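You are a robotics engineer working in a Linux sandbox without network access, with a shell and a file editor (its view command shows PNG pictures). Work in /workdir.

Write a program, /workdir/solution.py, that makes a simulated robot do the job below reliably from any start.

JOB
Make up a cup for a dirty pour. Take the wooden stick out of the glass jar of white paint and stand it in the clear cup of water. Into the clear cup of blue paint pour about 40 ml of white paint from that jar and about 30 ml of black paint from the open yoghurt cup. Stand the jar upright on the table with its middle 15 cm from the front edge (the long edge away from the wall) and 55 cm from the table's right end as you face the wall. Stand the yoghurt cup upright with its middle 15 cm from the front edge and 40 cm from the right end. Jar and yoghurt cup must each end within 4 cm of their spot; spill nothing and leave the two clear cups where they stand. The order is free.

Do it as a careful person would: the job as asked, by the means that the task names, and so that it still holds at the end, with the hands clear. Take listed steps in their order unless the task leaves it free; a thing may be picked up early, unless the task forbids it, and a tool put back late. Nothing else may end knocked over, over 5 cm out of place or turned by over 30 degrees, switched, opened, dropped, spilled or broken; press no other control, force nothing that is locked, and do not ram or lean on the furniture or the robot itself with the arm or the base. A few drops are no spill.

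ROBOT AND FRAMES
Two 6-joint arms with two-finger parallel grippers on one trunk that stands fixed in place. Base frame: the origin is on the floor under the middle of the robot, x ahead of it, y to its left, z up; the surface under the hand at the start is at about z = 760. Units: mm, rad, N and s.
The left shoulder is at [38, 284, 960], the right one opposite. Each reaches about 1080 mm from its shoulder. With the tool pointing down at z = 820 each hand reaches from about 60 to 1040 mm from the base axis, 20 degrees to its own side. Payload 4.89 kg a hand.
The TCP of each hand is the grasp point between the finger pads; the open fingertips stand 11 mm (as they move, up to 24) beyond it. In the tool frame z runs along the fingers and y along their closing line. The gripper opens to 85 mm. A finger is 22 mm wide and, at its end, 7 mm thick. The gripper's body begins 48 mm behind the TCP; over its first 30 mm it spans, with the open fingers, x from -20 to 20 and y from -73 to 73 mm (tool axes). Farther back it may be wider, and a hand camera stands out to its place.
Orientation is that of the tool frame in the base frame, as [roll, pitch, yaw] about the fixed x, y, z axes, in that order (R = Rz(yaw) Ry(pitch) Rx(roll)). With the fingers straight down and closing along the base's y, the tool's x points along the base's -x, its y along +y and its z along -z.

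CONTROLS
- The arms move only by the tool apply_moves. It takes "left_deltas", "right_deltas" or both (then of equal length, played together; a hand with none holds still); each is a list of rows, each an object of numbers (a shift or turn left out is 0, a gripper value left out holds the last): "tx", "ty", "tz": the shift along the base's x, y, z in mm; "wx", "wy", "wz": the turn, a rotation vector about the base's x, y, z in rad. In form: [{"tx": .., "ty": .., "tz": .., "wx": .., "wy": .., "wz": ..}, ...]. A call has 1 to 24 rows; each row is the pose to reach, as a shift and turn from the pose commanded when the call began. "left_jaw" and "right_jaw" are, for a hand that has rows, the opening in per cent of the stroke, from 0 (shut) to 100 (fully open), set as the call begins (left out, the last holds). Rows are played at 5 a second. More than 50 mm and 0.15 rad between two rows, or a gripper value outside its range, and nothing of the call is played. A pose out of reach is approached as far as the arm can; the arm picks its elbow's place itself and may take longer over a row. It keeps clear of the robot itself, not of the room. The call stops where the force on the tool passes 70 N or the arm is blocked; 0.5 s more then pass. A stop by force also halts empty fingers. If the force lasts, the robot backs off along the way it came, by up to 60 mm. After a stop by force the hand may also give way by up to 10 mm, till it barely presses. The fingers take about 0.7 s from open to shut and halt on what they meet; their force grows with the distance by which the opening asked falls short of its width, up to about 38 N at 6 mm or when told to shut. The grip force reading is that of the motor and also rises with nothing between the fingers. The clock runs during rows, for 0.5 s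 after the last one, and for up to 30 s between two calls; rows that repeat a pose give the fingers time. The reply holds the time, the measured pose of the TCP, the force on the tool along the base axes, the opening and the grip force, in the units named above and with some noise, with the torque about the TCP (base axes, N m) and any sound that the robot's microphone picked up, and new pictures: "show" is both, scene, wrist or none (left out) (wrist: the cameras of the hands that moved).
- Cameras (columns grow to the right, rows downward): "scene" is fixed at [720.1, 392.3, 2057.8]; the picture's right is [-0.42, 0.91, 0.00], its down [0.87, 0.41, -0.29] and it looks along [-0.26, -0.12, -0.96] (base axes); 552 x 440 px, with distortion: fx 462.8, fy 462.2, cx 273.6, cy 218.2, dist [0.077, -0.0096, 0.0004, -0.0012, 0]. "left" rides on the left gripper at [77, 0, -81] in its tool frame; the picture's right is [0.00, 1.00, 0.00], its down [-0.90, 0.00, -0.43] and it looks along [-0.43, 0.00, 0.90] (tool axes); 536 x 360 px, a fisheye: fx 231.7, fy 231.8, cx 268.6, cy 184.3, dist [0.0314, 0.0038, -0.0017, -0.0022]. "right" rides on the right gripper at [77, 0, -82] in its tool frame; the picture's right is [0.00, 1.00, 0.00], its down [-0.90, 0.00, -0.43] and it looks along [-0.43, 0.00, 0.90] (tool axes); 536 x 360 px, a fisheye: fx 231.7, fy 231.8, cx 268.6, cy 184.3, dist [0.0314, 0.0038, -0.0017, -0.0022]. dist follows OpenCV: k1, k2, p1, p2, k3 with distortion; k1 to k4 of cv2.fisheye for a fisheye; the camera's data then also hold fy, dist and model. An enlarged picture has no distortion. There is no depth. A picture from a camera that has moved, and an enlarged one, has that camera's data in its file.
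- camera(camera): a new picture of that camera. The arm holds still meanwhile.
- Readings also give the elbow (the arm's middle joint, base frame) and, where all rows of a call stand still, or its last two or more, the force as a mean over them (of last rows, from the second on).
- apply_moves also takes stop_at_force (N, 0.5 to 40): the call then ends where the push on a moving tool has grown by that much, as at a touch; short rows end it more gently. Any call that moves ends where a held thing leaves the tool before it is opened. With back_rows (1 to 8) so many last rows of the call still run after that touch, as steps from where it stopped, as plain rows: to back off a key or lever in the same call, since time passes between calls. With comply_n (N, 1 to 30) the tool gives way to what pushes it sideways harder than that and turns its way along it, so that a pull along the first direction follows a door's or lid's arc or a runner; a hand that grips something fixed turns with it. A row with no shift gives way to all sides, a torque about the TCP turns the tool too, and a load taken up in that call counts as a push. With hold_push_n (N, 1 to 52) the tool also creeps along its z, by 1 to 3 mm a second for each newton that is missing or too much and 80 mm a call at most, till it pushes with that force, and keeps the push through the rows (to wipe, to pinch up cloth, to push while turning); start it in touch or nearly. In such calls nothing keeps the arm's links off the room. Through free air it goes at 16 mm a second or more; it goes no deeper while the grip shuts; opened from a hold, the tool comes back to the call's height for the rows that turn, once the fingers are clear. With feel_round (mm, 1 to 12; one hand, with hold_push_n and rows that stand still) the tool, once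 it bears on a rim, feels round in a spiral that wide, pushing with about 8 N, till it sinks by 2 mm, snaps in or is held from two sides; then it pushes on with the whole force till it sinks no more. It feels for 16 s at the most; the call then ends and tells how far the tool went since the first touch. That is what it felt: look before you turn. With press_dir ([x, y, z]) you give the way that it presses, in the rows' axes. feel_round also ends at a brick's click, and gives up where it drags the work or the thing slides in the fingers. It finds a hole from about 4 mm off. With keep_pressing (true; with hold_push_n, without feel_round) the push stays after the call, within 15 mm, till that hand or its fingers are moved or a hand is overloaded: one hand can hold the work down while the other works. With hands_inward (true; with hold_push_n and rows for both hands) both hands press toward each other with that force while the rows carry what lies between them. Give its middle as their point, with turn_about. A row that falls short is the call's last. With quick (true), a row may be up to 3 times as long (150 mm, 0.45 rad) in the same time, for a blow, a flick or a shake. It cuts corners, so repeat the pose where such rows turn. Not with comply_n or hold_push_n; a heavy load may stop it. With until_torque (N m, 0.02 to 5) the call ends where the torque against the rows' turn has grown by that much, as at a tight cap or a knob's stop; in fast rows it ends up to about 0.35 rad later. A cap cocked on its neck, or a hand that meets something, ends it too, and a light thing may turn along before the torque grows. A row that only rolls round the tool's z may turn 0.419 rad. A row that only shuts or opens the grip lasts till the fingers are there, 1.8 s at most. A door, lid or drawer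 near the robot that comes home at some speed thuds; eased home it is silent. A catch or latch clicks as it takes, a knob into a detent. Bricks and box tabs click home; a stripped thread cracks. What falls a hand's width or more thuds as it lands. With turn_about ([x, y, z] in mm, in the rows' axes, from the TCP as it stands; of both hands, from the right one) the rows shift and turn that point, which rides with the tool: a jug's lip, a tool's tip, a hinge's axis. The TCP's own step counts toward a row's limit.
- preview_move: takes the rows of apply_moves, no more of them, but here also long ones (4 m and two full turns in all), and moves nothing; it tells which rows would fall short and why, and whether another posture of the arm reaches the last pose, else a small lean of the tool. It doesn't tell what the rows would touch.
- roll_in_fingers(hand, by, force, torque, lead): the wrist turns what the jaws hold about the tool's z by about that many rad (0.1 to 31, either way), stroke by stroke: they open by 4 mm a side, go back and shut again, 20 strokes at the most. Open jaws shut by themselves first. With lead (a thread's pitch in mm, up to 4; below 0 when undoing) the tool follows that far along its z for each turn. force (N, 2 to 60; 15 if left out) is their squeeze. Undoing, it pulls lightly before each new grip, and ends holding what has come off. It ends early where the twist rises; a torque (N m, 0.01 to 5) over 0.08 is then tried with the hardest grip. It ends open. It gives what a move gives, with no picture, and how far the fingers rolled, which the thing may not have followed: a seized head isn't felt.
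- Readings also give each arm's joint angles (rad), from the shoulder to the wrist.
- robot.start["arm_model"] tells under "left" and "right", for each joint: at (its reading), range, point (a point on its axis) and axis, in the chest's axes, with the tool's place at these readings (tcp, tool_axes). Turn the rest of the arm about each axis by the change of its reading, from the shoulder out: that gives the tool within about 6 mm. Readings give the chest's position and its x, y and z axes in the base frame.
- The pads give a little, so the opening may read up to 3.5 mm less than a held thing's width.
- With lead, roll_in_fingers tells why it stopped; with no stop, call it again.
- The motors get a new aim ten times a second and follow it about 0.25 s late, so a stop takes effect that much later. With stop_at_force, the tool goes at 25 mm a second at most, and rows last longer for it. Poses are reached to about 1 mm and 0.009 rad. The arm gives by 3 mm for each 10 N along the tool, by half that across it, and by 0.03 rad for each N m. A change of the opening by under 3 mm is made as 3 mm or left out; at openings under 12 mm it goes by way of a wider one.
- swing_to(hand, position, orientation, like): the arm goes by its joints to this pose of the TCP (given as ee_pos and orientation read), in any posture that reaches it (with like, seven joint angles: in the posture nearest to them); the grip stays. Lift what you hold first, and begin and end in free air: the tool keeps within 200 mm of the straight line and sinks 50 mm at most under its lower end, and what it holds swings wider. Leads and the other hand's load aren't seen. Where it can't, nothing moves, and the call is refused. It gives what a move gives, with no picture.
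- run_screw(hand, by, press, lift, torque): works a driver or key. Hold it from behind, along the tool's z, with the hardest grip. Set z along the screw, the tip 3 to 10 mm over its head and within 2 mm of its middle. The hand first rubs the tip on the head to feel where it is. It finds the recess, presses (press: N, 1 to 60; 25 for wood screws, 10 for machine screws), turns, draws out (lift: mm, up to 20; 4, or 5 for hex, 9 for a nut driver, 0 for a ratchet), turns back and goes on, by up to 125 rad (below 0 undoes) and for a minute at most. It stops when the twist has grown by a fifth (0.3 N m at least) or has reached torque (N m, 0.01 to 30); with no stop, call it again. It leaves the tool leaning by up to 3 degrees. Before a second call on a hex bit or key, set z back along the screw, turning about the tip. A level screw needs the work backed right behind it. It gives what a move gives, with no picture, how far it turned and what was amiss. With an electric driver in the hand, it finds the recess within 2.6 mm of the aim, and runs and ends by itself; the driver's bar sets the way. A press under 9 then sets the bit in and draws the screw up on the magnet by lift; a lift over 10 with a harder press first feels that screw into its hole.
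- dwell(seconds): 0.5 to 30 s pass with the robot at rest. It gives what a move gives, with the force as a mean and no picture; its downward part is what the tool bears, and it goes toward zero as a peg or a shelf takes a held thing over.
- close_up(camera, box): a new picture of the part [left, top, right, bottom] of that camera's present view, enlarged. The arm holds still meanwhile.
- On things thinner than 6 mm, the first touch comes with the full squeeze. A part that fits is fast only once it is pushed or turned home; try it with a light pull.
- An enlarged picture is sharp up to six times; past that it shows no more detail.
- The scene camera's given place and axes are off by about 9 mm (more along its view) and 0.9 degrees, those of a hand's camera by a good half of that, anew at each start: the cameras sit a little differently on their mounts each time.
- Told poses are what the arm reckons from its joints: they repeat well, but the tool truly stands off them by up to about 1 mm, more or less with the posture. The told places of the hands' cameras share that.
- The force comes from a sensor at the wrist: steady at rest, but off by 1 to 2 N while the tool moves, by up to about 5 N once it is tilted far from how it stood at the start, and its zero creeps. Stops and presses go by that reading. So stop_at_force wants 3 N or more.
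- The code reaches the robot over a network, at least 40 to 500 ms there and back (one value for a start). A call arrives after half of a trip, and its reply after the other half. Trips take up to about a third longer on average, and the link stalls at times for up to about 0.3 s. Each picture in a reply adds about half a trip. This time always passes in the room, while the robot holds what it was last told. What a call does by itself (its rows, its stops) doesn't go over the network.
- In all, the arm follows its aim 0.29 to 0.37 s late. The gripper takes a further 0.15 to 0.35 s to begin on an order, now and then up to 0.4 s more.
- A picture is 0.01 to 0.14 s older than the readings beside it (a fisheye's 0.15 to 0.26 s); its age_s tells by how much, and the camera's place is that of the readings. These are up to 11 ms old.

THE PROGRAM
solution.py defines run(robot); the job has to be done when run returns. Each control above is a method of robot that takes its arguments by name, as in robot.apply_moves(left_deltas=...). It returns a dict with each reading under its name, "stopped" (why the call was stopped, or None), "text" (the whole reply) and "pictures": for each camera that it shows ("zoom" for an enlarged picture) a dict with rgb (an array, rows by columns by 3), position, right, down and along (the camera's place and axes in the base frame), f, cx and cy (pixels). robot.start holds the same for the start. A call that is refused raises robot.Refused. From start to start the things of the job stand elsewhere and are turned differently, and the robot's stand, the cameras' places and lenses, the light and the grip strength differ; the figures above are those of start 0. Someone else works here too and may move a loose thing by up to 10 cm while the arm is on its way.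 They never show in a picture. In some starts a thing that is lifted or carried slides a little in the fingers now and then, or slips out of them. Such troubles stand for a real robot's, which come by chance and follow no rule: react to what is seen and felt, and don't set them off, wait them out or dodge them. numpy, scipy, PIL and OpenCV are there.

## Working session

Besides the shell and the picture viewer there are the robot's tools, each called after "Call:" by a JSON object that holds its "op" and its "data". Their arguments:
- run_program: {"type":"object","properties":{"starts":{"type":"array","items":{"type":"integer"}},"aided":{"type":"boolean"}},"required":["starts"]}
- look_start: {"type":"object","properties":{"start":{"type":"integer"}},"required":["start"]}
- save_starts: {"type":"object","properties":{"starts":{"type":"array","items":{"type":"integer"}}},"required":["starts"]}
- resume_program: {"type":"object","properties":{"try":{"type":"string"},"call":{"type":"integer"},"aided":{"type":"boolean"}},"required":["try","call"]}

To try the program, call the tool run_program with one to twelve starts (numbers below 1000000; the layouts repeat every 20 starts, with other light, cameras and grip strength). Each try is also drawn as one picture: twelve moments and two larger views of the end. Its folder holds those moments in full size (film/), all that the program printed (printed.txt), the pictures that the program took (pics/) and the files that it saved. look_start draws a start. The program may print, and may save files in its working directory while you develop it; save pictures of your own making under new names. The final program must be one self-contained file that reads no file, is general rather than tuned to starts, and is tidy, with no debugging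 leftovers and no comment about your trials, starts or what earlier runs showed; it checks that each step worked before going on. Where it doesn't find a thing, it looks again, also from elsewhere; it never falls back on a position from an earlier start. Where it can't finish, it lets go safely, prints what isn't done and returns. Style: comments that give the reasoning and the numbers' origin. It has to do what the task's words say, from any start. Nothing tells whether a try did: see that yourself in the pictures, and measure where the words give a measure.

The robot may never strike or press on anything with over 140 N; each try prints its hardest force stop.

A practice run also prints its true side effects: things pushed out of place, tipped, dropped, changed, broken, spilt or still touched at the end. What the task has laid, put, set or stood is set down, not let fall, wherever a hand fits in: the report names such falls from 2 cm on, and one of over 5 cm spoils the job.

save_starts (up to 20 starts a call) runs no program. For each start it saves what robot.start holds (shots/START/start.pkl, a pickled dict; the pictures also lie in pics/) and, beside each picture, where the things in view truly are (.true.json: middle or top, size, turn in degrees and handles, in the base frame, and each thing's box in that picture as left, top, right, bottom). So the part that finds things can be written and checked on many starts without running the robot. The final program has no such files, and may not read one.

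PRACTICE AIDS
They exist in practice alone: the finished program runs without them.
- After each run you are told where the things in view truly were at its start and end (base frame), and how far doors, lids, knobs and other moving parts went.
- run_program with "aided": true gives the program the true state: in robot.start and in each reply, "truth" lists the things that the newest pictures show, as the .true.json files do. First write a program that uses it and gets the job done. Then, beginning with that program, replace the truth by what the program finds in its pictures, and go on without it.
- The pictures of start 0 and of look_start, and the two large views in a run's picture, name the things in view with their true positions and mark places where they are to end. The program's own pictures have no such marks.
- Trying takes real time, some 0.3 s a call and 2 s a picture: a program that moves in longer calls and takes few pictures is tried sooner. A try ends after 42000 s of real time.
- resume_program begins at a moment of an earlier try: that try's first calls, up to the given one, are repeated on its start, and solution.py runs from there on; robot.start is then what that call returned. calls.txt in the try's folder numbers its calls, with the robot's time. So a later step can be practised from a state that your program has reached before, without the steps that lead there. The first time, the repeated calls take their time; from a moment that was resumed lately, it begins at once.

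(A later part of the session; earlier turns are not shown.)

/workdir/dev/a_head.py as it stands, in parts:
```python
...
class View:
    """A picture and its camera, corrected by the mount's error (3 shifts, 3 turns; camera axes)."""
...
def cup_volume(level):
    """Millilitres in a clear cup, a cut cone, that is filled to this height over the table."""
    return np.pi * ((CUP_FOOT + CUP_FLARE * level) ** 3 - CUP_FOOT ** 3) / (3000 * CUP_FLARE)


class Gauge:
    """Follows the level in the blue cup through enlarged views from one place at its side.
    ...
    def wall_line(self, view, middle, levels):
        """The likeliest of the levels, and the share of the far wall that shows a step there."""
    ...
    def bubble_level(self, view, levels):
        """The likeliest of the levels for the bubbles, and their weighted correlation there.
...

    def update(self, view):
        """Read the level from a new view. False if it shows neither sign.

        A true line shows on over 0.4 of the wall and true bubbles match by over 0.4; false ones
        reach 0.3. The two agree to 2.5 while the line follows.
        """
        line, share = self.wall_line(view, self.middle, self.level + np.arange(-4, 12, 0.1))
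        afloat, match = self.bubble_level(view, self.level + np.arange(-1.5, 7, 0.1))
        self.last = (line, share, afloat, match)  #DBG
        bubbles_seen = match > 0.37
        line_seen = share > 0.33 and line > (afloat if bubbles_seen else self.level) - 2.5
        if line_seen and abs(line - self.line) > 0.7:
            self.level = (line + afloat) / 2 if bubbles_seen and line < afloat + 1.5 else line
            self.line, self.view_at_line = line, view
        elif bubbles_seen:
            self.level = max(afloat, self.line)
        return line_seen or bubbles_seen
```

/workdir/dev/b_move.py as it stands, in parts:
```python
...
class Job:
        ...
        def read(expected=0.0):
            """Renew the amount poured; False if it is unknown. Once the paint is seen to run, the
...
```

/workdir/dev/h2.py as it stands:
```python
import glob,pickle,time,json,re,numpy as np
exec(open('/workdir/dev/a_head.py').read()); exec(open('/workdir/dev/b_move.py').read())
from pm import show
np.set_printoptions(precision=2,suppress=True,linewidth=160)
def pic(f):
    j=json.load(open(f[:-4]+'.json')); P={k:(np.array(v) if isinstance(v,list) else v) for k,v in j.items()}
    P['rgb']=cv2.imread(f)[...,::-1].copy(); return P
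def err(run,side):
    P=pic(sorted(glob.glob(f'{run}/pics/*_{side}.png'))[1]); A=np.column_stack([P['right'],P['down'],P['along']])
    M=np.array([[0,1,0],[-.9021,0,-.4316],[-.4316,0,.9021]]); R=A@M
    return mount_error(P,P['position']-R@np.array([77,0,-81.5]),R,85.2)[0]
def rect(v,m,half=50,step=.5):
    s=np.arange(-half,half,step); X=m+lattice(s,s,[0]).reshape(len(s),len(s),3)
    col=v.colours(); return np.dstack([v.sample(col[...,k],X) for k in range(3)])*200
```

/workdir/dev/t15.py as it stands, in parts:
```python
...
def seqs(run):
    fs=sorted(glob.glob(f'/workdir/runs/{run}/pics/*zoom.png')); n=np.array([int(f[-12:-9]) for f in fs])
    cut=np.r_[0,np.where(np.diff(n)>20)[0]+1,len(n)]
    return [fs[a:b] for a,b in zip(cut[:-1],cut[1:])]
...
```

```bash
cd /workdir; for s in 40 37 44 32; do echo == $s; grep -E "^  |^gauge|^hold|STOP|^grip|^ready" runs/018_start$s/dbg.txt | cut -c1-130; done
```

```text
== 40
grip 1.5 34.4
STOP 58.9 [491.2 200.2 904.6] stopped in row 10 (right hand): the force on the tool changed by as much as was asked; the
grip 61.2 12.6
hold [  1.    0.9 -15.1] 0.77 61.2 total 1.3 -15.1 pitch 49
hold [-0.2 -0.1 -0.7] 0.77 61.2 total 1.0 -15.8 pitch 49
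ready [-0.  -1.1] 0.8
gauge [0.4 0.3] 35.2 0.82
  t 156.7 tilt 60.0 ml 7.9 flow 5.0 op 61.2 [36.8  0.5 33.8  0. ]
  t 158.3 tilt 61.5 ml 9.8 flow 1.2 op 61.2 [37.6  0.6 37.4  0.5]
  t 160.1 tilt 63.0 ml 13.3 flow 2.0 op 61.2 [38.2  0.6 38.8  0.5]
  t 161.8 tilt 64.5 ml 15.1 flow 1.0 op 61.2 [39.2  0.7 39.7  0.7]
  t 163.6 tilt 66.0 ml 17.3 flow 1.2 op 61.2 [40.2  0.7 40.2  0.9]
  t 165.4 tilt 67.5 ml 36.7 flow 10.8 op 61.2 [40.6  0.6 47.   0.4]
  unreadable [51.1  0.1 53.   0.3]
  settled 40.2 36.7
hold [0.4 0.3 1. ] 0.76 61.6 total 1.4 -14.8 pitch 49
STOP 190.4 [ 424.3 -147.2  823.6] stopped in row 10 (right hand): the force on the tool changed by as much as was asked; the
grip 64.4 41.9
hold [-2.4 -4.6 -1.7] 0.66 63.1 total -5.2 -1.7 pitch 53.6
hold [ 0.1  0.9 -0. ] 0.59 63.1 total -4.4 -1.7 pitch 52.9
ready [-0.8 -0.1] 0.74
gauge [-0.4 -0.3] 42.4 0.71
  t 289.1 tilt 64.5 ml 2.3 flow 1.3 op 63.1 [42.4  0.7 43.2  1. ]
  t 290.8 tilt 66.0 ml 5.8 flow 2.1 op 63.1 [43.6  0.7 45.3  0.8]
  t 292.6 tilt 67.5 ml 7.0 flow 0.6 op 63.1 [44.8  0.6 44.8  0.9]
  t 294.3 tilt 69.0 ml 10.9 flow 2.3 op 63.1 [46.1  0.7 46.2  0.9]
  t 296.1 tilt 70.5 ml 16.6 flow 3.2 op 63.1 [48.2  0.6 48.1  0.8]
  t 297.9 tilt 72.0 ml 22.1 flow 3.1 op 63.1 [49.9  0.6 50.   0.9]
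  t 299.7 tilt 73.5 ml 26.5 flow 2.4 op 63.1 [51.4  0.6 51.5  0.9]
  t 301.4 tilt 74.9 ml 31.9 flow 3.2 op 63.1 [53.4  0.7 52.9  0.9]
  t 303.2 tilt 75.2 ml 37.7 flow 3.2 op 63.1 [54.8  0.6 55.3  0.8]
  t 305.0 tilt 75.2 ml 40.2 flow 1.4 op 63.1 [56.   0.8 55.6  0.9]
  settled 56.0 40.8
hold [-2.3 -6.1 -4.9] 0.56 62.9 total -10.6 -7.1 pitch 58.1
STOP 331.3 [427.7   6.3 817.7] stopped in row 11 (right hand): the force on the tool changed by as much as was asked; the
== 37
grip 1.7 34.0
STOP 52.2 [561.7 220.4 905. ] stopped in row 10 (right hand): the force on the tool changed by as much as was asked; the
grip 61.1 14.0
hold [ 0.1  1.3 -2.8] 0.77 61.1 total 1.2 -2.8 pitch 49
hold [-0.4 -0.2 -0.3] 0.77 61.1 total 0.9 -3.1 pitch 49
ready [-0.  -0.3] 0.75
gauge [1.7 1.1] 34.6 0.82
  t 125.0 tilt 52.5 ml 1.3 flow 1.3 op 61.1 [33.7  0.6 33.2  0. ]
  t 126.2 tilt 54.0 ml 3.7 flow 2.0 op 61.1 [34.6  0.6 33.3  0.2]
  t 127.4 tilt 55.5 ml 5.5 flow 1.5 op 61.1 [35.3  0.5 39.7  0.2]
  t 128.8 tilt 57.0 ml 20.7 flow 10.8 op 61.1 [36.2  0.6 40.9  0.4]
  unreadable [37.5  0.5 44.5  0.1]
  t 130.0 tilt 57.0 ml 34.4 flow 11.5 op 61.1 [37.5  0.5 44.5  0.1]
  unreadable [50.4  0.1 48.5  0.1]
  settled 35.3 34.4
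hold [0.5 0.8 0.9] 0.77 61.1 total 1.8 -2.2 pitch 49
STOP 151.9 [ 529.2 -101.6  810.7] stopped in row 11 (right hand): the force on the tool changed by as much as was asked; the
grip 64.5 40.7
hold [-0.7 -0.3 -0.6] 0.62 64.5 total -0.5 -0.6 pitch 49.5
hold [ 0.2 -0.  -0.5] 0.56 64.5 total -0.5 -1.1 pitch 49.4
ready [-0.2 -0.4] 0.87
gauge [1.3 0.8] 38.4 0.61
  t 235.6 tilt 70.5 ml 13.2 flow 9.4 op 64.5 [42.4  0.7 43.9  0.7]
  t 236.8 tilt 71.3 ml 18.6 flow 4.5 op 64.5 [44.9  0.7 45.1  0.7]
  t 238.1 tilt 72.8 ml 24.6 flow 4.6 op 64.5 [47.2  0.7 46.9  1. ]
  t 239.4 tilt 73.7 ml 29.8 flow 4.0 op 64.5 [48.9  0.5 48.8  0.9]
  t 240.7 tilt 74.0 ml 33.8 flow 3.1 op 64.5 [49.9  0.8 50.4  0.9]
  t 242.0 tilt 74.1 ml 36.1 flow 1.7 op 64.5 [51.1  0.7 50.8  0.9]
  t 243.3 tilt 74.3 ml 39.7 flow 2.8 op 64.5 [52.3  0.8 51.9  0.9]
  settled 52.3 40.3
hold [-0.8 -1.5 -0.3] 0.54 64.5 total -2.1 -1.4 pitch 50.9
STOP 265.9 [528.9  47.6 813.5] stopped in row 11 (right hand): the force on the tool changed by as much as was asked; the
== 44
grip 1.5 21.8
STOP 64.9 [522.4 159.2 902.6] stopped in row 11 (right hand): the force on the tool changed by as much as was asked; the
grip 62.3 12.8
hold [-1.4 -2.  -6.3] 0.77 61.6 total -2.4 -6.3 pitch 49
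hold [ 0.1 -0.1  0.6] 0.77 61.6 total -2.4 -5.7 pitch 49
ready [0.5 0.4] 0.78
gauge [-2.5 -1.6] 35.3 0.85
  t 158.8 tilt 55.5 ml 0.5 flow 0.3 op 61.6 [34.1  0.7 33.9  0. ]
  t 160.4 tilt 57.0 ml 2.8 flow 1.4 op 61.6 [35.3  0.7 34.6  0.4]
  t 162.2 tilt 58.5 ml 2.8 flow 0.0 op 61.6 [35.7  0.5 41.6  0.2]
  t 164.0 tilt 60.0 ml 7.3 flow 2.5 op 61.6 [36.6  0.7 38.9  0.2]
  t 165.9 tilt 61.5 ml 10.4 flow 1.6 op 61.6 [37.8  0.7 37.7  0.6]
  t 167.7 tilt 63.0 ml 12.1 flow 1.0 op 61.6 [39.1  0.7 37.8  0.6]
  t 169.5 tilt 64.5 ml 18.7 flow 3.7 op 61.6 [39.2  0.7 40.8  0.6]
  t 171.3 tilt 65.7 ml 20.9 flow 1.2 op 61.6 [39.2  0.6 41.6  0.6]
  t 173.2 tilt 67.2 ml 21.9 flow 0.5 op 61.6 [41.5  0.7 42.4  0.6]
  t 175.1 tilt 68.7 ml 22.2 flow 0.1 op 61.6 [41.7  0.7 42.1  0.5]
  t 176.8 tilt 70.2 ml 23.2 flow 0.6 op 61.6 [42.8  0.8 42.1  0.4]
  t 178.7 tilt 71.7 ml 23.2 flow 0.0 op 61.6 [43.2  0.6 43.1  0.3]
  t 180.5 tilt 73.2 ml 29.0 flow 3.2 op 61.6 [44.1  0.7 44.8  0.5]
  settled 44.1 28.0
hold [0.5 1.1 0.7] 0.77 61.6 total -1.2 -5.1 pitch 49
STOP 205.4 [ 476.8 -147.   812.3] stopped in row 11 (right hand): the force on the tool changed by as much as was asked; the
grip 64.2 28.6
hold [ 0.   0.4 -1.8] 0.55 64.2 total 0.4 -1.8 pitch 49.0
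hold [0.4 0.1 0.2] 0.53 64.2 total 0.7 -1.6 pitch 49.0
ready [0.4 2.8] 0.53
gauge [-3.  -1.8] 44.7 0.73
  t 301.6 tilt 61.5 ml 5.4 flow 2.8 op 64.2 [46.1  0.7 47.   0.4]
  t 303.4 tilt 63.0 ml 8.4 flow 1.7 op 64.2 [47.4  0.6 47.7  0.7]
  t 305.3 tilt 64.5 ml 14.8 flow 3.4 op 64.2 [49.8  0.7 49.7  0.9]
  t 307.1 tilt 66.0 ml 19.2 flow 2.4 op 64.2 [51.1  0.7 51.2  0.9]
  t 308.9 tilt 67.5 ml 25.2 flow 3.3 op 64.2 [53.2  0.7 53.1  0.9]
  t 310.7 tilt 68.8 ml 30.2 flow 2.8 op 64.2 [54.8  0.8 54.6  0.9]
  t 312.6 tilt 69.5 ml 37.5 flow 3.8 op 64.2 [57.   0.8 57.   0.9]
  settled 57.0 37.5
hold [-0.3 -0.4 -1.4] 0.49 64.2 total 0.2 -3.0 pitch 49.0
STOP 338.3 [475.2  -1.3 813.9] stopped in row 12 (right hand): the force on the tool changed by as much as was asked; the
== 32
grip 1.5 18.0
STOP 50.2 [517.5 179.7 904.8] stopped in row 10 (right hand): the force on the tool changed by as much as was asked; the
grip 61.4 11.9
hold [-0.3 -0.  -2.8] 0.77 61.4 total -0.2 -2.8 pitch 49
hold [-0.5 -0.4 -0.2] 0.77 61.4 total -0.7 -3.0 pitch 49
ready [-0.5 -1.2] 0.86
gauge [-1.3 -0.8] 33.7 0.77
  t 121.1 tilt 55.5 ml 7.8 flow 7.1 op 61.4 [35.3  0.6 32.3  0. ]
  t 122.1 tilt 57.0 ml 10.5 flow 2.7 op 61.4 [36.4  0.7 36.2  0.4]
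  t 123.2 tilt 58.5 ml 14.0 flow 3.2 op 61.4 [37.5  0.6 37.7  0.5]
  t 124.4 tilt 60.0 ml 14.0 flow 0.0 op 61.4 [37.9  0.6 38.4  0.3]
  t 125.6 tilt 61.5 ml 18.3 flow 3.6 op 61.4 [38.9  0.4 39.5  0.7]
  t 126.8 tilt 62.9 ml 20.8 flow 2.1 op 61.4 [40.3  0.6 39.9  0.6]
  t 128.0 tilt 64.4 ml 24.2 flow 2.9 op 61.4 [41.3  0.7 41.4  0.7]
  t 129.2 tilt 64.6 ml 25.9 flow 1.4 op 61.4 [41.4  0.7 41.9  0.7]
  t 130.4 tilt 65.3 ml 26.8 flow 0.7 op 61.4 [42.5  0.6 41.9  0.8]
  t 131.6 tilt 66.4 ml 30.2 flow 2.8 op 61.4 [42.5  0.6 43.4  0.7]
  settled 42.5 28.7
hold [ 0.5  2.7 -1.7] 0.76 61.4 total 2.0 -4.7 pitch 49
STOP 151.4 [ 476.4 -151.5  821.6] stopped in row 7 (right hand): the force on the tool changed by as much as was asked; the 
grip 64.4 24.9
STOP 175.6 [785.6  83.4 912.2] stopped in row 11 (right hand): the held thing left the tool; the commanded pose is now th
grip 64.4 25.3
hold [-0.6  0.6 -1.3] 0.61 64.4 total 0.3 -1.3 pitch 49.0
hold [-0.8 -0.4 -1.2] 0.59 64.0 total -0.4 -2.5 pitch 49.4
ready [-0.9  0.3] 0.78
gauge [-3.4 -2.1] 43.3 0.54
  t 237.0 tilt 48.0 ml 0.6 flow 0.2 op 64.0 [43.4  0.5 43.5  1. ]
  t 250.1 tilt 64.5 ml 0.6 flow 0.2 op 64.0 [43.4  0.5 43.5  0.9]
  t 251.2 tilt 66.0 ml 0.6 flow 0.0 op 64.0 [43.3  0.5 43.5  0.9]
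  t 252.4 tilt 67.5 ml 11.9 flow 9.4 op 64.0 [44.8  0.6 47.4  0.4]
  t 253.6 tilt 68.5 ml 16.4 flow 3.8 op 64.0 [48.3  0.6 49.6  0.8]
  t 254.8 tilt 70.0 ml 21.4 flow 4.1 op 64.0 [50.6  0.7 50.5  0.7]
  t 255.9 tilt 71.5 ml 27.8 flow 5.8 op 64.0 [53.2  0.7 52.2  0.7]
  t 257.1 tilt 71.5 ml 34.5 flow 5.6 op 64.0 [54.5  0.7 55.2  0.7]
  t 258.3 tilt 71.5 ml 36.7 flow 1.8 op 64.0 [55.6  0.8 55.4  0.8]
  t 259.5 tilt 71.6 ml 39.9 flow 2.6 op 64.0 [56.   0.7 56.5  0.8]
  settled 56.9 39.4
hold [ 0.3 -0.7 -0.7] 0.57 63.6 total -0.9 -3.2 pitch 49.8
STOP 281.6 [476.6  -1.6 814.7] stopped in row 11 (right hand): the force on the tool changed by as much as was asked; the
```

```bash
cd /workdir; cat dev/chk.py dev/chk2.py dev/t27.py dev/t15.py dev/t28.py
```

```text
# per run: zoom before white, mid white, after white, mid black, after black; plus rectified top view round the blue cup at the end
from t15 import *
import sys
rows=[]
for run in sys.argv[1:]:
    run=run.rstrip('/').split('/')[-1]; S=seqs(run); W,B=S[0],S[-1]
    fs=[W[0],W[-4],W[-1],B[-4],B[-1]]
    ims=[cv2.resize(pic(f)['rgb'],(300,300),interpolation=cv2.INTER_AREA) for f in fs]
    cv2.putText(ims[0],run,(4,16),0,.55,(255,0,0),1)
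    rows.append(np.hstack(ims))
show([np.vstack(rows)],1)
# rectified top views at the end: blue cup (from the last views that show it)
from h2 import *
import sys
out=[];names=[]
for run in sys.argv[1:]:
    e=err(run,'right'); d=open(run+'/dbg.txt').read()
    c=np.array([float(x) for x in re.search(r"blue paint', array\(\[\s*([-\d.]+)\s*,\s*([-\d.]+)",d).groups()])
    L=float(re.findall(r'settled ([\d.]+)',d)[-1])
    fs=sorted(glob.glob(run+'/pics/*_right.png'))[-5:]
    for f in fs:
        v=View(pic(f),e); out.append(rect(v,above(c,L),70,.5)); names.append(f[-26:].replace('/pics',''))
show(out,5,300,names)
from t15 import *
ims=[];nm=[]
for run,k in (('015_start26',0),('015_start28',0),('015_start28',1)):
    B=seqs(run)[k]
    for f in (B[-11],B[-8],B[-6],B[-4],B[-1]):
        ims.append(pic(f)['rgb'][::-1,::-1][90:360,110:420]); nm.append(run[-2:]+' '+f[-12:-9])
show(ims,5,310,nm)
from h2 import *
RUNS={'011_start12':(583,-223),'011_start13':(620,-272),'011_start14':(609,-220),'011_start15':(546,-280),'012_start17':(660,-157),'012_start18':(655,-215),'012_start24':(615,-204),'012_start30':(670,-172),'013_start20':(518,-296),'013_start21':(590,-260),'013_start22':(602,-326),'013_start38':(655,-215)}
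def seqs(run):
    fs=sorted(glob.glob(f'/workdir/runs/{run}/pics/*zoom.png')); n=np.array([int(f[-12:-9]) for f in fs])
    cut=np.r_[0,np.where(np.diff(n)>20)[0]+1,len(n)]
    return [fs[a:b] for a,b in zip(cut[:-1],cut[1:])]
if __name__=='__main__':
  for which in (0,1):
    rows=[]
    for run,c in RUNS.items():
        e=err('/workdir/runs/'+run,'left'); S=seqs(run)[which]; c=np.array(c,float); strip=[]
        for k,f in enumerate(S):
            v=View(pic(f),e); col=v.colours()
            side=direction(np.degrees(np.arctan2(*(c-v.position[:2])[::-1]))-90)
            u=np.arange(-24,12,1.); z=np.arange(125,28,-.6)
            P=above(c,0)+u[None,:,None]*-side+z[:,None,None]*UP
            P=above(c,0)+(u[None,:,None]+6)*side+z[:,None,None]*UP
            strip.append(np.dstack([v.sample(col[...,j],P) for j in range(3)])*220)
        a=(16 if which==0 else 11)+3
        strip=(strip+[strip[0]*0]*60)[a+(4 if which==0 else 0):][:26]
        rows.append(np.hstack([cv2.resize(s,(60,162)) for s in strip]))
    show([np.vstack(rows)],1,out=f'/workdir/view/m{which}.png')
from t15 import *
import sys
def dbg(*a): pass
for run in sys.argv[2:]:
  run=run.split('/')[-1]; d=open(f'../runs/{run}/dbg.txt').read() if run[:3]!='011' else None
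  c=np.array(RUNS[run],float) if run in RUNS else np.array([float(x) for x in re.search(r"blue paint', array\(\[\s*([-\d.]+)\s*,\s*([-\d.]+)",d).groups()])
  e=err('/workdir/runs/'+run,'left')
  for which in map(int,sys.argv[1]):
    if which>=len(seqs(run)): continue
    V=[View(pic(f),e) for f in seqs(run)[which]]; G=Gauge(V[0],c,which==0); v0=cup_volume(G.level); out=[]; t=time.time()
    for v in V[1:]:
        ok=G.update(v); l,ls,p,pm=G.last
        if out or abs(cup_volume(G.level)-v0)>1: out.append(f'{cup_volume(G.level)-v0:.0f}:{pm*10:.0f}'+('' if ok else '!!'))
    print(run,which,f'{(time.time()-t)/len(V):.2f}s',*out)
```

```bash
cd /workdir; for s in 33 34 35 41 42 43; do echo == $s; grep -E "^  |^gauge" runs/018_start$s/dbg.txt | cut -c1-130; done; echo; grep -E "^  |^gauge" runs/015_start26/dbg.txt
```

```text
== 33
gauge [1.3 0.8] 35.1 0.82
  t 136.2 tilt 58.5 ml 7.4 flow 6.2 op 61.2 [36.5  0.7 33.7  0. ]
  t 137.4 tilt 60.0 ml 12.0 flow 3.8 op 61.2 [37.7  0.7 38.7  0.9]
  t 138.8 tilt 61.5 ml 13.2 flow 0.9 op 61.2 [38.7  0.6 38.6  0.7]
  t 140.2 tilt 63.0 ml 16.5 flow 2.3 op 61.2 [39.1  0.7 39.8  0.9]
  t 141.7 tilt 64.5 ml 20.5 flow 2.7 op 61.2 [41.4  0.6 41.1  0.8]
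  t 143.1 tilt 65.9 ml 22.2 flow 1.2 op 61.2 [41.5  0.6 41.9  0.9]
  t 144.5 tilt 67.4 ml 24.4 flow 1.6 op 61.2 [42.7  0.7 42.7  0.7]
  t 145.9 tilt 68.5 ml 26.1 flow 1.2 op 61.2 [43.8  0.6 42.8  0.5]
  t 147.4 tilt 69.4 ml 31.3 flow 3.4 op 61.2 [44.   0.6 45.1  0.9]
  settled 45.0 30.3
gauge [0.8 0.5] 45.5 0.58
  t 262.0 tilt 72.0 ml 7.2 flow 4.8 op 64.4 [47.2  0.6 48.7  0.9]
  t 263.4 tilt 73.5 ml 12.2 flow 3.6 op 64.4 [49.5  0.6 49.7  0.9]
  t 264.8 tilt 75.0 ml 15.4 flow 2.3 op 64.4 [50.7  0.7 50.6  0.9]
  t 266.2 tilt 76.5 ml 21.8 flow 4.6 op 64.4 [52.9  0.6 52.7  0.9]
  t 267.6 tilt 77.8 ml 27.6 flow 4.1 op 64.4 [54.5  0.6 54.8  0.9]
  t 269.0 tilt 78.4 ml 30.9 flow 2.4 op 64.4 [55.6  0.7 55.7  0.9]
  t 270.4 tilt 79.2 ml 34.0 flow 2.3 op 64.4 [56.8  0.7 56.6  0.9]
  t 271.9 tilt 79.6 ml 38.2 flow 2.8 op 64.4 [57.9  0.6 58.1  0.7]
  settled 57.9 38.5
== 34
gauge [-3.  -1.9] 35.3 0.85
  t 151.7 tilt 51.0 ml 7.4 flow 4.4 op 61.6 [36.7  0.6 33.9  0. ]
  t 153.3 tilt 52.5 ml 10.4 flow 1.8 op 61.6 [37.9  0.7 37.7  0.6]
  t 155.2 tilt 54.0 ml 14.6 flow 2.2 op 61.6 [39.2  0.6 39.5  0.6]
  t 157.0 tilt 55.5 ml 17.5 flow 1.6 op 61.6 [40.1  0.5 40.6  0.7]
  t 158.9 tilt 57.0 ml 19.5 flow 1.1 op 61.6 [41.1  0.5 41.2  0.6]
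  t 160.8 tilt 58.5 ml 21.2 flow 0.9 op 61.6 [41.7  0.7 41.7  0.6]
  t 162.7 tilt 60.0 ml 25.2 flow 2.1 op 61.6 [43.   0.7 43.2  0.6]
  t 164.6 tilt 60.5 ml 27.4 flow 1.2 op 61.6 [44.2  0.7 43.6  0.6]
  t 166.4 tilt 61.0 ml 28.3 flow 0.5 op 61.6 [44.3  0.7 44.2  0.6]
  t 168.3 tilt 61.7 ml 31.0 flow 1.4 op 61.6 [45.2  0.7 45.1  0.7]
  settled 45.2 31.2
gauge [-2.1 -1.3] 45.8 0.73
  t 298.6 tilt 69.0 ml 5.0 flow 2.6 op 64.4 [46.2  0.7 47.5  0.6]
  t 300.4 tilt 70.5 ml 11.1 flow 3.4 op 64.4 [49.   0.5 50.1  0.7]
  t 302.2 tilt 72.0 ml 16.3 flow 2.9 op 64.4 [50.8  0.7 51.7  0.7]
  t 304.1 tilt 73.5 ml 20.9 flow 2.4 op 64.4 [53.1  0.8 52.5  0.8]
  t 306.1 tilt 75.0 ml 27.5 flow 3.3 op 64.4 [54.6  0.7 55.2  0.9]
  t 308.0 tilt 76.0 ml 31.9 flow 2.3 op 64.4 [56.6  0.7 56.   0.9]
  t 309.8 tilt 76.6 ml 37.3 flow 3.0 op 64.4 [57.9  0.8 58.1  0.8]
  t 311.7 tilt 76.6 ml 39.3 flow 1.0 op 64.4 [58.4  0.8 58.6  0.9]
  t 313.5 tilt 76.6 ml 41.9 flow 1.4 op 64.4 [59.4  0.9 59.4  0.8]
  settled 59.4 41.9
== 35
gauge [-1.3 -0.8] 34.2 0.76
  t 150.1 tilt 49.5 ml 7.9 flow 4.9 op 61.2 [35.8  0.4 32.8  0. ]
  t 151.8 tilt 51.0 ml 11.2 flow 2.0 op 61.2 [36.8  0.5 37.3  0.8]
  t 153.7 tilt 52.5 ml 13.9 flow 1.4 op 61.2 [38.2  0.6 37.8  0.9]
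  t 155.5 tilt 54.0 ml 19.1 flow 2.9 op 61.2 [38.8  0.5 39.9  0.8]
  t 157.4 tilt 55.5 ml 19.1 flow 0.0 op 61.2 [39.2  0.5 40.6  0.8]
  t 159.3 tilt 57.0 ml 21.3 flow 1.2 op 61.2 [40.9  0.5 40.5  0.9]
  t 161.1 tilt 58.5 ml 24.6 flow 1.9 op 61.2 [41.9  0.7 41.9  1. ]
  t 162.9 tilt 59.3 ml 27.4 flow 1.6 op 61.2 [43.1  0.7 42.7  1. ]
  t 164.9 tilt 59.5 ml 29.4 flow 1.0 op 61.2 [43.6  0.6 43.6  0.6]
  settled 44.3 29.9
gauge [-1.3 -0.8] 44.8 0.69
  t 265.0 tilt 40.5 ml 0.6 flow 0.1 op 64.4 [44.8  0.7 45.   0.6]
  t 287.4 tilt 58.5 ml 0.6 flow 0.2 op 64.4 [44.8  0.7 45.   0.7]
  t 291.2 tilt 61.5 ml 3.9 flow 2.0 op 64.4 [45.7  0.5 46.6  0.7]
  t 293.2 tilt 63.0 ml 11.3 flow 3.7 op 64.4 [48.5  0.6 48.7  0.6]
  t 295.1 tilt 64.5 ml 18.8 flow 4.0 op 64.4 [51.   0.6 51.2  0.6]
  t 297.0 tilt 66.0 ml 24.0 flow 2.7 op 64.4 [52.4  0.7 53.2  0.6]
  t 298.9 tilt 67.5 ml 29.6 flow 2.9 op 64.4 [54.7  0.8 54.5  0.7]
  t 300.8 tilt 68.3 ml 34.3 flow 2.5 op 64.4 [56.1  0.8 56.1  0.8]
  t 302.7 tilt 68.5 ml 38.1 flow 2.0 op 64.4 [57.2  0.8 57.4  0.8]
  t 304.6 tilt 68.5 ml 41.3 flow 1.7 op 64.4 [58.6  0.9 58.   0.8]
  settled 58.6 42.3
== 41
gauge [-1.3 -0.8] 30.9 0.81
  t 149.6 tilt 54.0 ml 7.1 flow 5.1 op 61.3 [32.3  0.5 29.5  0. ]
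  t 151.2 tilt 55.5 ml 10.2 flow 1.9 op 61.3 [32.6  0.6 33.5  0.6]
  t 152.9 tilt 57.0 ml 11.6 flow 0.8 op 61.3 [33.7  0.6 34.4  0.6]
  t 154.6 tilt 58.5 ml 13.5 flow 1.1 op 61.3 [34.7  0.6 34.7  0.8]
  t 156.3 tilt 60.0 ml 16.5 flow 1.8 op 61.3 [36.   0.7 35.7  0.8]
  t 158.1 tilt 61.5 ml 20.1 flow 2.0 op 61.3 [37.4  0.5 37.1  0.7]
  t 159.9 tilt 63.0 ml 23.2 flow 1.7 op 61.3 [38.1  0.6 38.6  0.7]
  t 161.6 tilt 64.3 ml 24.6 flow 0.8 op 61.3 [38.7  0.7 38.9  0.9]
  t 163.3 tilt 65.8 ml 27.6 flow 1.8 op 61.3 [40.   0.6 40.   0.9]
  t 165.2 tilt 65.8 ml 29.8 flow 1.2 op 61.3 [40.8  0.5 40.8  0.8]
  settled 40.8 29.8
gauge [-0.8 -0.5] 41.3 0.73
  t 284.2 tilt 61.5 ml 5.8 flow 3.4 op 64.4 [42.7  0.6 44.   0.7]
  t 285.9 tilt 63.0 ml 8.2 flow 1.4 op 64.4 [44.1  0.6 44.2  0.7]
  t 287.7 tilt 64.5 ml 14.4 flow 3.5 op 64.4 [46.5  0.7 46.2  0.7]
  t 289.5 tilt 66.0 ml 19.8 flow 3.0 op 64.4 [48.3  0.6 48.   0.8]
  t 291.2 tilt 67.5 ml 26.6 flow 4.0 op 64.4 [50.2  0.8 50.7  0.9]
  t 293.0 tilt 68.3 ml 30.1 flow 1.9 op 64.4 [51.4  0.7 51.7  0.8]
  t 294.7 tilt 69.4 ml 33.7 flow 2.2 op 64.4 [52.7  0.8 52.9  0.8]
  t 296.4 tilt 69.8 ml 36.7 flow 1.7 op 64.4 [53.9  0.9 53.6  0.7]
  t 298.3 tilt 70.0 ml 41.1 flow 2.3 op 64.4 [55.2  0.9 55.   0.6]
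  settled 55.2 41.4
== 42
gauge [0.9 0.5] 33.1 0.88
  t 130.3 tilt 55.5 ml 9.1 flow 8.3 op 61.4 [35.2  0.7 31.7  0. ]
  t 131.5 tilt 56.2 ml 12.0 flow 2.4 op 61.4 [35.9  0.6 36.7  0.6]
  t 132.8 tilt 57.7 ml 13.3 flow 1.0 op 61.4 [37.1  0.6 36.5  0.8]
  t 134.1 tilt 59.2 ml 17.4 flow 3.1 op 61.4 [38.2  0.7 38.4  0.9]
  t 135.4 tilt 60.7 ml 20.2 flow 2.2 op 61.4 [39.5  0.5 39.2  0.8]
  t 136.7 tilt 62.2 ml 23.0 flow 2.1 op 61.4 [40.1  0.7 40.3  0.6]
  t 138.0 tilt 63.3 ml 25.5 flow 1.9 op 61.4 [40.9  0.8 41.5  0.8]
  t 139.3 tilt 63.8 ml 27.0 flow 1.2 op 61.4 [42.   0.7 41.5  1. ]
  t 140.7 tilt 64.4 ml 27.9 flow 0.6 op 61.4 [42.1  0.7 42.1  0.6]
  t 141.9 tilt 65.2 ml 28.7 flow 0.7 op 61.4 [43.   0.5 41.8  0.5]
  t 143.2 tilt 65.6 ml 33.8 flow 3.9 op 61.4 [43.3  0.7 44.2  0.7]
  settled 43.0 32.1
gauge [0.9 0.5] 43.9 0.78
  t 248.3 tilt 66.0 ml 4.5 flow 3.4 op 63.4 [45.3  0.7 45.6  0.9]
  t 249.7 tilt 67.5 ml 7.8 flow 2.4 op 63.4 [46.3  0.8 46.8  0.9]
  t 251.0 tilt 69.0 ml 11.9 flow 3.2 op 63.4 [47.8  0.7 48.2  1. ]
  t 252.3 tilt 70.5 ml 17.3 flow 4.1 op 63.4 [50.1  0.6 49.5  0.9]
  t 253.6 tilt 72.0 ml 22.6 flow 4.1 op 63.4 [51.4  0.7 51.7  0.9]
  t 254.9 tilt 73.4 ml 26.9 flow 3.3 op 63.4 [52.8  0.8 53.   1. ]
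  t 256.3 tilt 74.4 ml 30.9 flow 2.9 op 63.4 [54.1  0.7 54.3  0.9]
  t 257.6 tilt 75.0 ml 36.1 flow 4.0 op 63.4 [56.   0.8 55.7  0.8]
  t 258.9 tilt 75.0 ml 38.0 flow 1.5 op 63.4 [56.5  0.9 56.5  0.8]
  t 260.2 tilt 75.1 ml 39.9 flow 1.5 op 63.4 [57.7  0.9 56.5  0.8]
  settled 57.7 41.8
== 43
gauge [2.5 1.6] 35.8 0.79
  t 140.9 tilt 49.5 ml 1.6 flow 1.2 op 62.0 [35.   0.6 34.4  0. ]
  t 142.3 tilt 51.0 ml 4.5 flow 2.1 op 62.0 [36.1  0.6 41.1  0.1]
  t 143.8 tilt 52.5 ml 9.5 flow 3.3 op 62.0 [38.1  0.6 37.8  0.8]
  t 145.4 tilt 54.0 ml 12.7 flow 2.0 op 62.0 [38.8  0.6 39.4  0.7]
  t 147.0 tilt 55.5 ml 14.6 flow 1.2 op 62.0 [39.8  0.7 39.8  0.7]
  t 148.6 tilt 57.0 ml 17.7 flow 1.9 op 62.0 [41.   0.7 40.8  0.8]
  t 150.2 tilt 58.5 ml 20.9 flow 2.0 op 62.0 [42.2  0.7 41.9  0.7]
  t 151.7 tilt 60.0 ml 24.0 flow 2.1 op 62.0 [43.3  0.7 43.1  0.8]
  t 153.3 tilt 60.8 ml 26.6 flow 1.6 op 62.0 [43.7  0.4 44.1  0.8]
  t 154.9 tilt 61.3 ml 28.7 flow 1.3 op 62.0 [44.8  0.6 44.9  0.8]
  t 156.4 tilt 61.3 ml 36.6 flow 5.2 op 62.0 [44.7  0.6 47.5  0.4]
  settled 46.0 32.2
gauge [1.7 1.1] 46.5 0.54
  t 234.7 tilt 31.5 ml 0.6 flow 0.6 op 64.4 [46.5  0.5 46.7  1. ]
  t 244.1 tilt 40.5 ml 0.6 flow 0.2 op 64.4 [46.5  0.5 46.7  0.9]
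  t 250.4 tilt 46.5 ml 0.6 flow 0.2 op 64.4 [46.5  0.6 46.7  1. ]
  t 253.6 tilt 49.5 ml 0.6 flow 0.2 op 64.4 [46.5  0.6 46.7  1. ]
  t 258.3 tilt 54.0 ml 0.6 flow 0.2 op 64.4 [46.4  0.6 46.7  0.7]
  t 259.9 tilt 55.5 ml 0.6 flow 0.0 op 64.4 [46.5  0.6 46.7  0.7]
  t 269.3 tilt 64.5 ml 0.6 flow 0.2 op 64.4 [46.5  0.6 46.7  0.7]
  t 270.8 tilt 66.0 ml 0.6 flow 0.0 op 64.4 [46.5  0.6 46.7  0.9]
  t 273.9 tilt 69.0 ml 5.3 flow 3.3 op 64.4 [46.5  0.7 48.3  0.8]
  t 275.5 tilt 70.5 ml 6.5 flow 0.7 op 64.4 [47.8  0.7 49.6  0.9]
  t 277.0 tilt 72.0 ml 7.8 flow 0.9 op 64.4 [49.2  0.6 49.1  0.8]
  t 278.6 tilt 73.5 ml 14.2 flow 4.0 op 64.4 [51.3  0.7 51.1  0.9]
  t 280.2 tilt 75.0 ml 19.2 flow 3.2 op 64.4 [52.7  0.7 53.   0.7]
  t 281.8 tilt 76.5 ml 23.9 flow 2.9 op 64.4 [54.4  0.6 54.4  0.8]
  t 283.4 tilt 78.0 ml 30.0 flow 3.8 op 64.4 [56.5  0.8 56.2  0.8]
  t 285.1 tilt 78.4 ml 34.6 flow 2.7 op 64.4 [57.8  0.8 57.7  0.8]
  t 286.6 tilt 78.4 ml 38.0 flow 2.3 op 64.4 [58.9  0.9 58.8  0.9]
  t 288.2 tilt 78.4 ml 40.3 flow 1.4 op 64.4 [59.   0.8 59.5  0.9]
  settled 60.2 40.6

gauge [0. 0.] 34.9 0.66
  t 135.8 tilt 49.5 ml 7.9 flow 4.9 op 61.6 [36.5  0.6 32.   0. ]
  t 137.4 tilt 51.0 ml 11.3 flow 2.1 op 61.6 [37.6  0.5 37.9  0.7]
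  t 139.0 tilt 52.5 ml 14.5 flow 2.0 op 61.6 [38.8  0.6 39.   0.6]
  t 140.6 tilt 54.0 ml 17.1 flow 1.6 op 61.6 [39.9  0.5 39.8  0.6]
  t 142.2 tilt 55.5 ml 21.3 flow 2.6 op 61.6 [41.3  0.6 41.5  0.6]
  t 143.8 tilt 56.8 ml 23.7 flow 1.5 op 61.6 [42.5  0.7 42.   0.6]
  t 145.4 tilt 58.2 ml 25.9 flow 1.4 op 61.6 [43.1  0.5 43.   0.8]
  t 147.1 tilt 58.9 ml 28.9 flow 1.8 op 61.6 [43.9  0.6 44.2  0.7]
  settled 45.0 31.5
```

```bash
cd /workdir; python3 - <<'E'
p='dev/a_head.py'; s=open(p).read()
i=s.index('    def update(self, view):')
s=s[:i]+'''    def update(self, view):
        """Read the level from a new view. False if it shows neither sign.

        A true line shows on over 0.4 of the wall and a false one on 0.3, so a line that has risen
        overrules the bubbles. Those match by chance up to 0.45, and no flow lifts them by over 2.5
        between two views.
        """
        line, share = self.wall_line(view, self.middle, np.arange(self.line - 3, self.level + 10, 0.1))
        afloat, match = self.bubble_level(view, self.level + np.arange(-2.5, 7, 0.1))
        self.last = (line, share, afloat, match)  #DBG
        line_seen, bubbles_seen = share > 0.33, match > 0.5
        if line_seen and (line > self.line + 0.7 or self.view_at_line is None and line < self.line - 0.7):
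            self.level = (line + afloat) / 2 if bubbles_seen and abs(line - afloat) < 1.5 else line
            self.line, self.view_at_line = line, view
        elif bubbles_seen:
            self.level = np.clip(afloat, self.line, self.level + 2.5)
        return line_seen or bubbles_seen
'''
open(p,'w').write(s)
E
cat > dev/t29.py <<'E'
from t15 import *
import sys
def dbg(*a): pass
for run in sys.argv[1:]:
  run=run.rstrip('/').split('/')[-1]; d=open(f'../runs/{run}/dbg.txt').read()
  c=np.array([float(x) for x in re.search(r"blue paint', array\(\[\s*([-\d.]+)\s*,\s*([-\d.]+)",d).groups()])
  e=err('/workdir/runs/'+run,'left')
  for which,S in enumerate(seqs(run)):
    V=[View(pic(f),e) for f in S]; G=Gauge(V[0],c,which==0); v0=cup_volume(G.level); out=[]; l0=G.line
    for v in V[1:]:
        ok=G.update(v); l,ls,p,pm=G.last
        if out or abs(cup_volume(G.level)-v0)>1: out.append(f'{cup_volume(G.level)-v0:.0f}({cup_volume(l)-v0:.0f})'+('' if ok else '!!'))
    print(run,which,f'{l0:.1f}',*out, flush=True)
E
cd dev; nproc; ls -d ../runs/015* ../runs/018* | xargs -P 4 -n 3 python3 t29.py | sort
```

```text
2
015_start26 0 35.8 8(8) 11(11) 15(14) 17(17) 21(21) 24(25) 26(26) 29(29) 29(31)
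015_start28 0 32.4 1(1) 4(4) 7(7) 10(9) 11(11) 14(14) 17(17) 20(21) 24(23) 25(25) 28(28) 30(30) 33(31) 31(31)
015_start28 1 42.9 4(4) 13(14) 21(20) 26(26) 31(30) 35(36) 41(41) 41(42)
018_start32 0 33.7 8(8) 11(11) 14(14) 14(15) 18(17) 21(21) 24(24) 26(25) 27(27) 30(28) 29(29)
018_start32 1 42.8 4(4) 14(14) 21(21) 28(29) 34(33) 36(37) 40(38) 39(41)
018_start33 0 35.7 7(7) 12(11) 13(14) 17(14) 21(21) 22(21) 25(25) 28(28) 32(28) 31(31)
018_start33 1 45.6 7(5) 12(12) 15(15) 22(22) 28(27) 31(31) 34(35) 38(38) 38(40)
018_start34 0 35.2 7(7) 10(11) 14(14) 17(17) 20(19) 21(21) 25(25) 27(28) 28(28) 31(31) 31(32)
018_start34 1 45.5 5(1) 11(9) 16(15) 21(22) 28(27) 32(33) 37(37) 39(39) 42(42) 42(43)
018_start35 0 33.7 8(8) 11(10) 14(14) 19(16) 19(17) 21(22) 24(24) 27(28) 30(29) 30(31)
018_start35 1 44.0 4(3) 11(11) 19(18) 24(22) 29(30) 34(34) 38(38) 41(42) 42(43)
018_start37 0 34.5 2(2) 4(4) 4(5) 8(8) 12(11) 12(11) 12(14) 14(14)
018_start37 1 38.1 13(11) 19(18) 25(25) 30(30) 34(33) 36(37) 40(40) 40(41)
018_start40 0 35.9 8(8) 10(10) 12(12) 14(15) 17(18) 17(19) 20(21) 21(21)
018_start40 1 42.7 2(0) 3(3) 7(7) 11(11) 17(17) 22(22) 27(26) 32(33) 38(37) 41(41) 41(43)
018_start41 0 31.1 7(7) 10(8) 12(11) 13(14) 17(17) 21(21) 24(23) 25(24) 28(28) 30(30) 30(31)
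018_start41 1 41.3 6(4) 8(8) 14(15) 20(21) 27(26) 30(30) 34(33) 37(37) 41(42) 42(42)
018_start42 0 32.4 9(9) 12(11) 13(14) 17(17) 20(21) 23(22) 25(24) 27(28) 28(28) 29(30) 34(31) 32(32)
018_start42 1 42.8 4(4) 8(7) 12(11) 17(18) 23(22) 27(27) 31(31) 36(37) 38(38) 40(42) 42(42)
018_start43 0 36.6 10(10) 13(12) 15(15) 18(18) 21(22) 24(24) 27(25) 29(29) 29(29) 32(32)
018_start43 1 46.9 5(0) 4(4) 8(8) 14(15) 19(19) 24(24) 30(31) 35(35) 38(38) 40(39) 41(43)
018_start44 0 35.8 3(3) 3(5) 7(7) 10(11) 12(14) 19(14) 21(14) 22(21) 22(21) 24(24) 24(26) 28(28) 28(28)
018_start44 1 44.5 4(4) 8(8) 15(15) 19(19) 25(25) 30(30) 37(37) 37(39)
```

```bash
cd /workdir; python3 - <<'E'
p='dev/a_head.py'; s=open(p).read()
a="if line_seen and (line > self.line + 0.7 or self.view_at_line is None and line < self.line - 0.7):"
assert a in s
s=s.replace(a,"if line_seen and abs(line - self.line) > 0.7:").replace("so a line that has risen\n","so a line that has moved\n")
open(p,'w').write(s)
E
cd dev; python3 chk.py ../runs/018_start3[2-5] ../runs/018_start37 && cp ../view/m.png ../view/m1.png; python3 chk.py ../runs/018_start4?; grep -h touch ../runs/018*/dbg.txt
```

```text
touch True [-0.6  0.1  6.6]
touch True [ 0.3  0.4 -1.3]
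touch True [ 0.4  0.5 -2.1]
touch True [ 0.1  0.3 -0.9]
touch True [-0.3  0.5 -2.3]
touch True [ 0.6 -0.4 -1.9]
touch True [-0.2 -0.2 -2.1]
touch True [ 0.9  0.4 -1.2]
touch True [ 0.4  0.1 -1.7]
touch True [ 0.1 -0.3 -0.6]
touch True [-0.2  0.8 -1.4]
touch True [ 0.9  0.4 -0.6]
touch True [ 0.4 -0.  -1.9]
touch True [-0.1 -0.6 -1.1]
touch True [ 0.1 -0.1 -0.4]
touch True [ 0.3 -0.3  1. ]
touch True [-0.6 -0.2 -2.2]
touch True [ 0.  -0.3 -1.4]
touch True [ 0.1  0.1 -3. ]
touch True [ 0.2  1.  -1.8]
```

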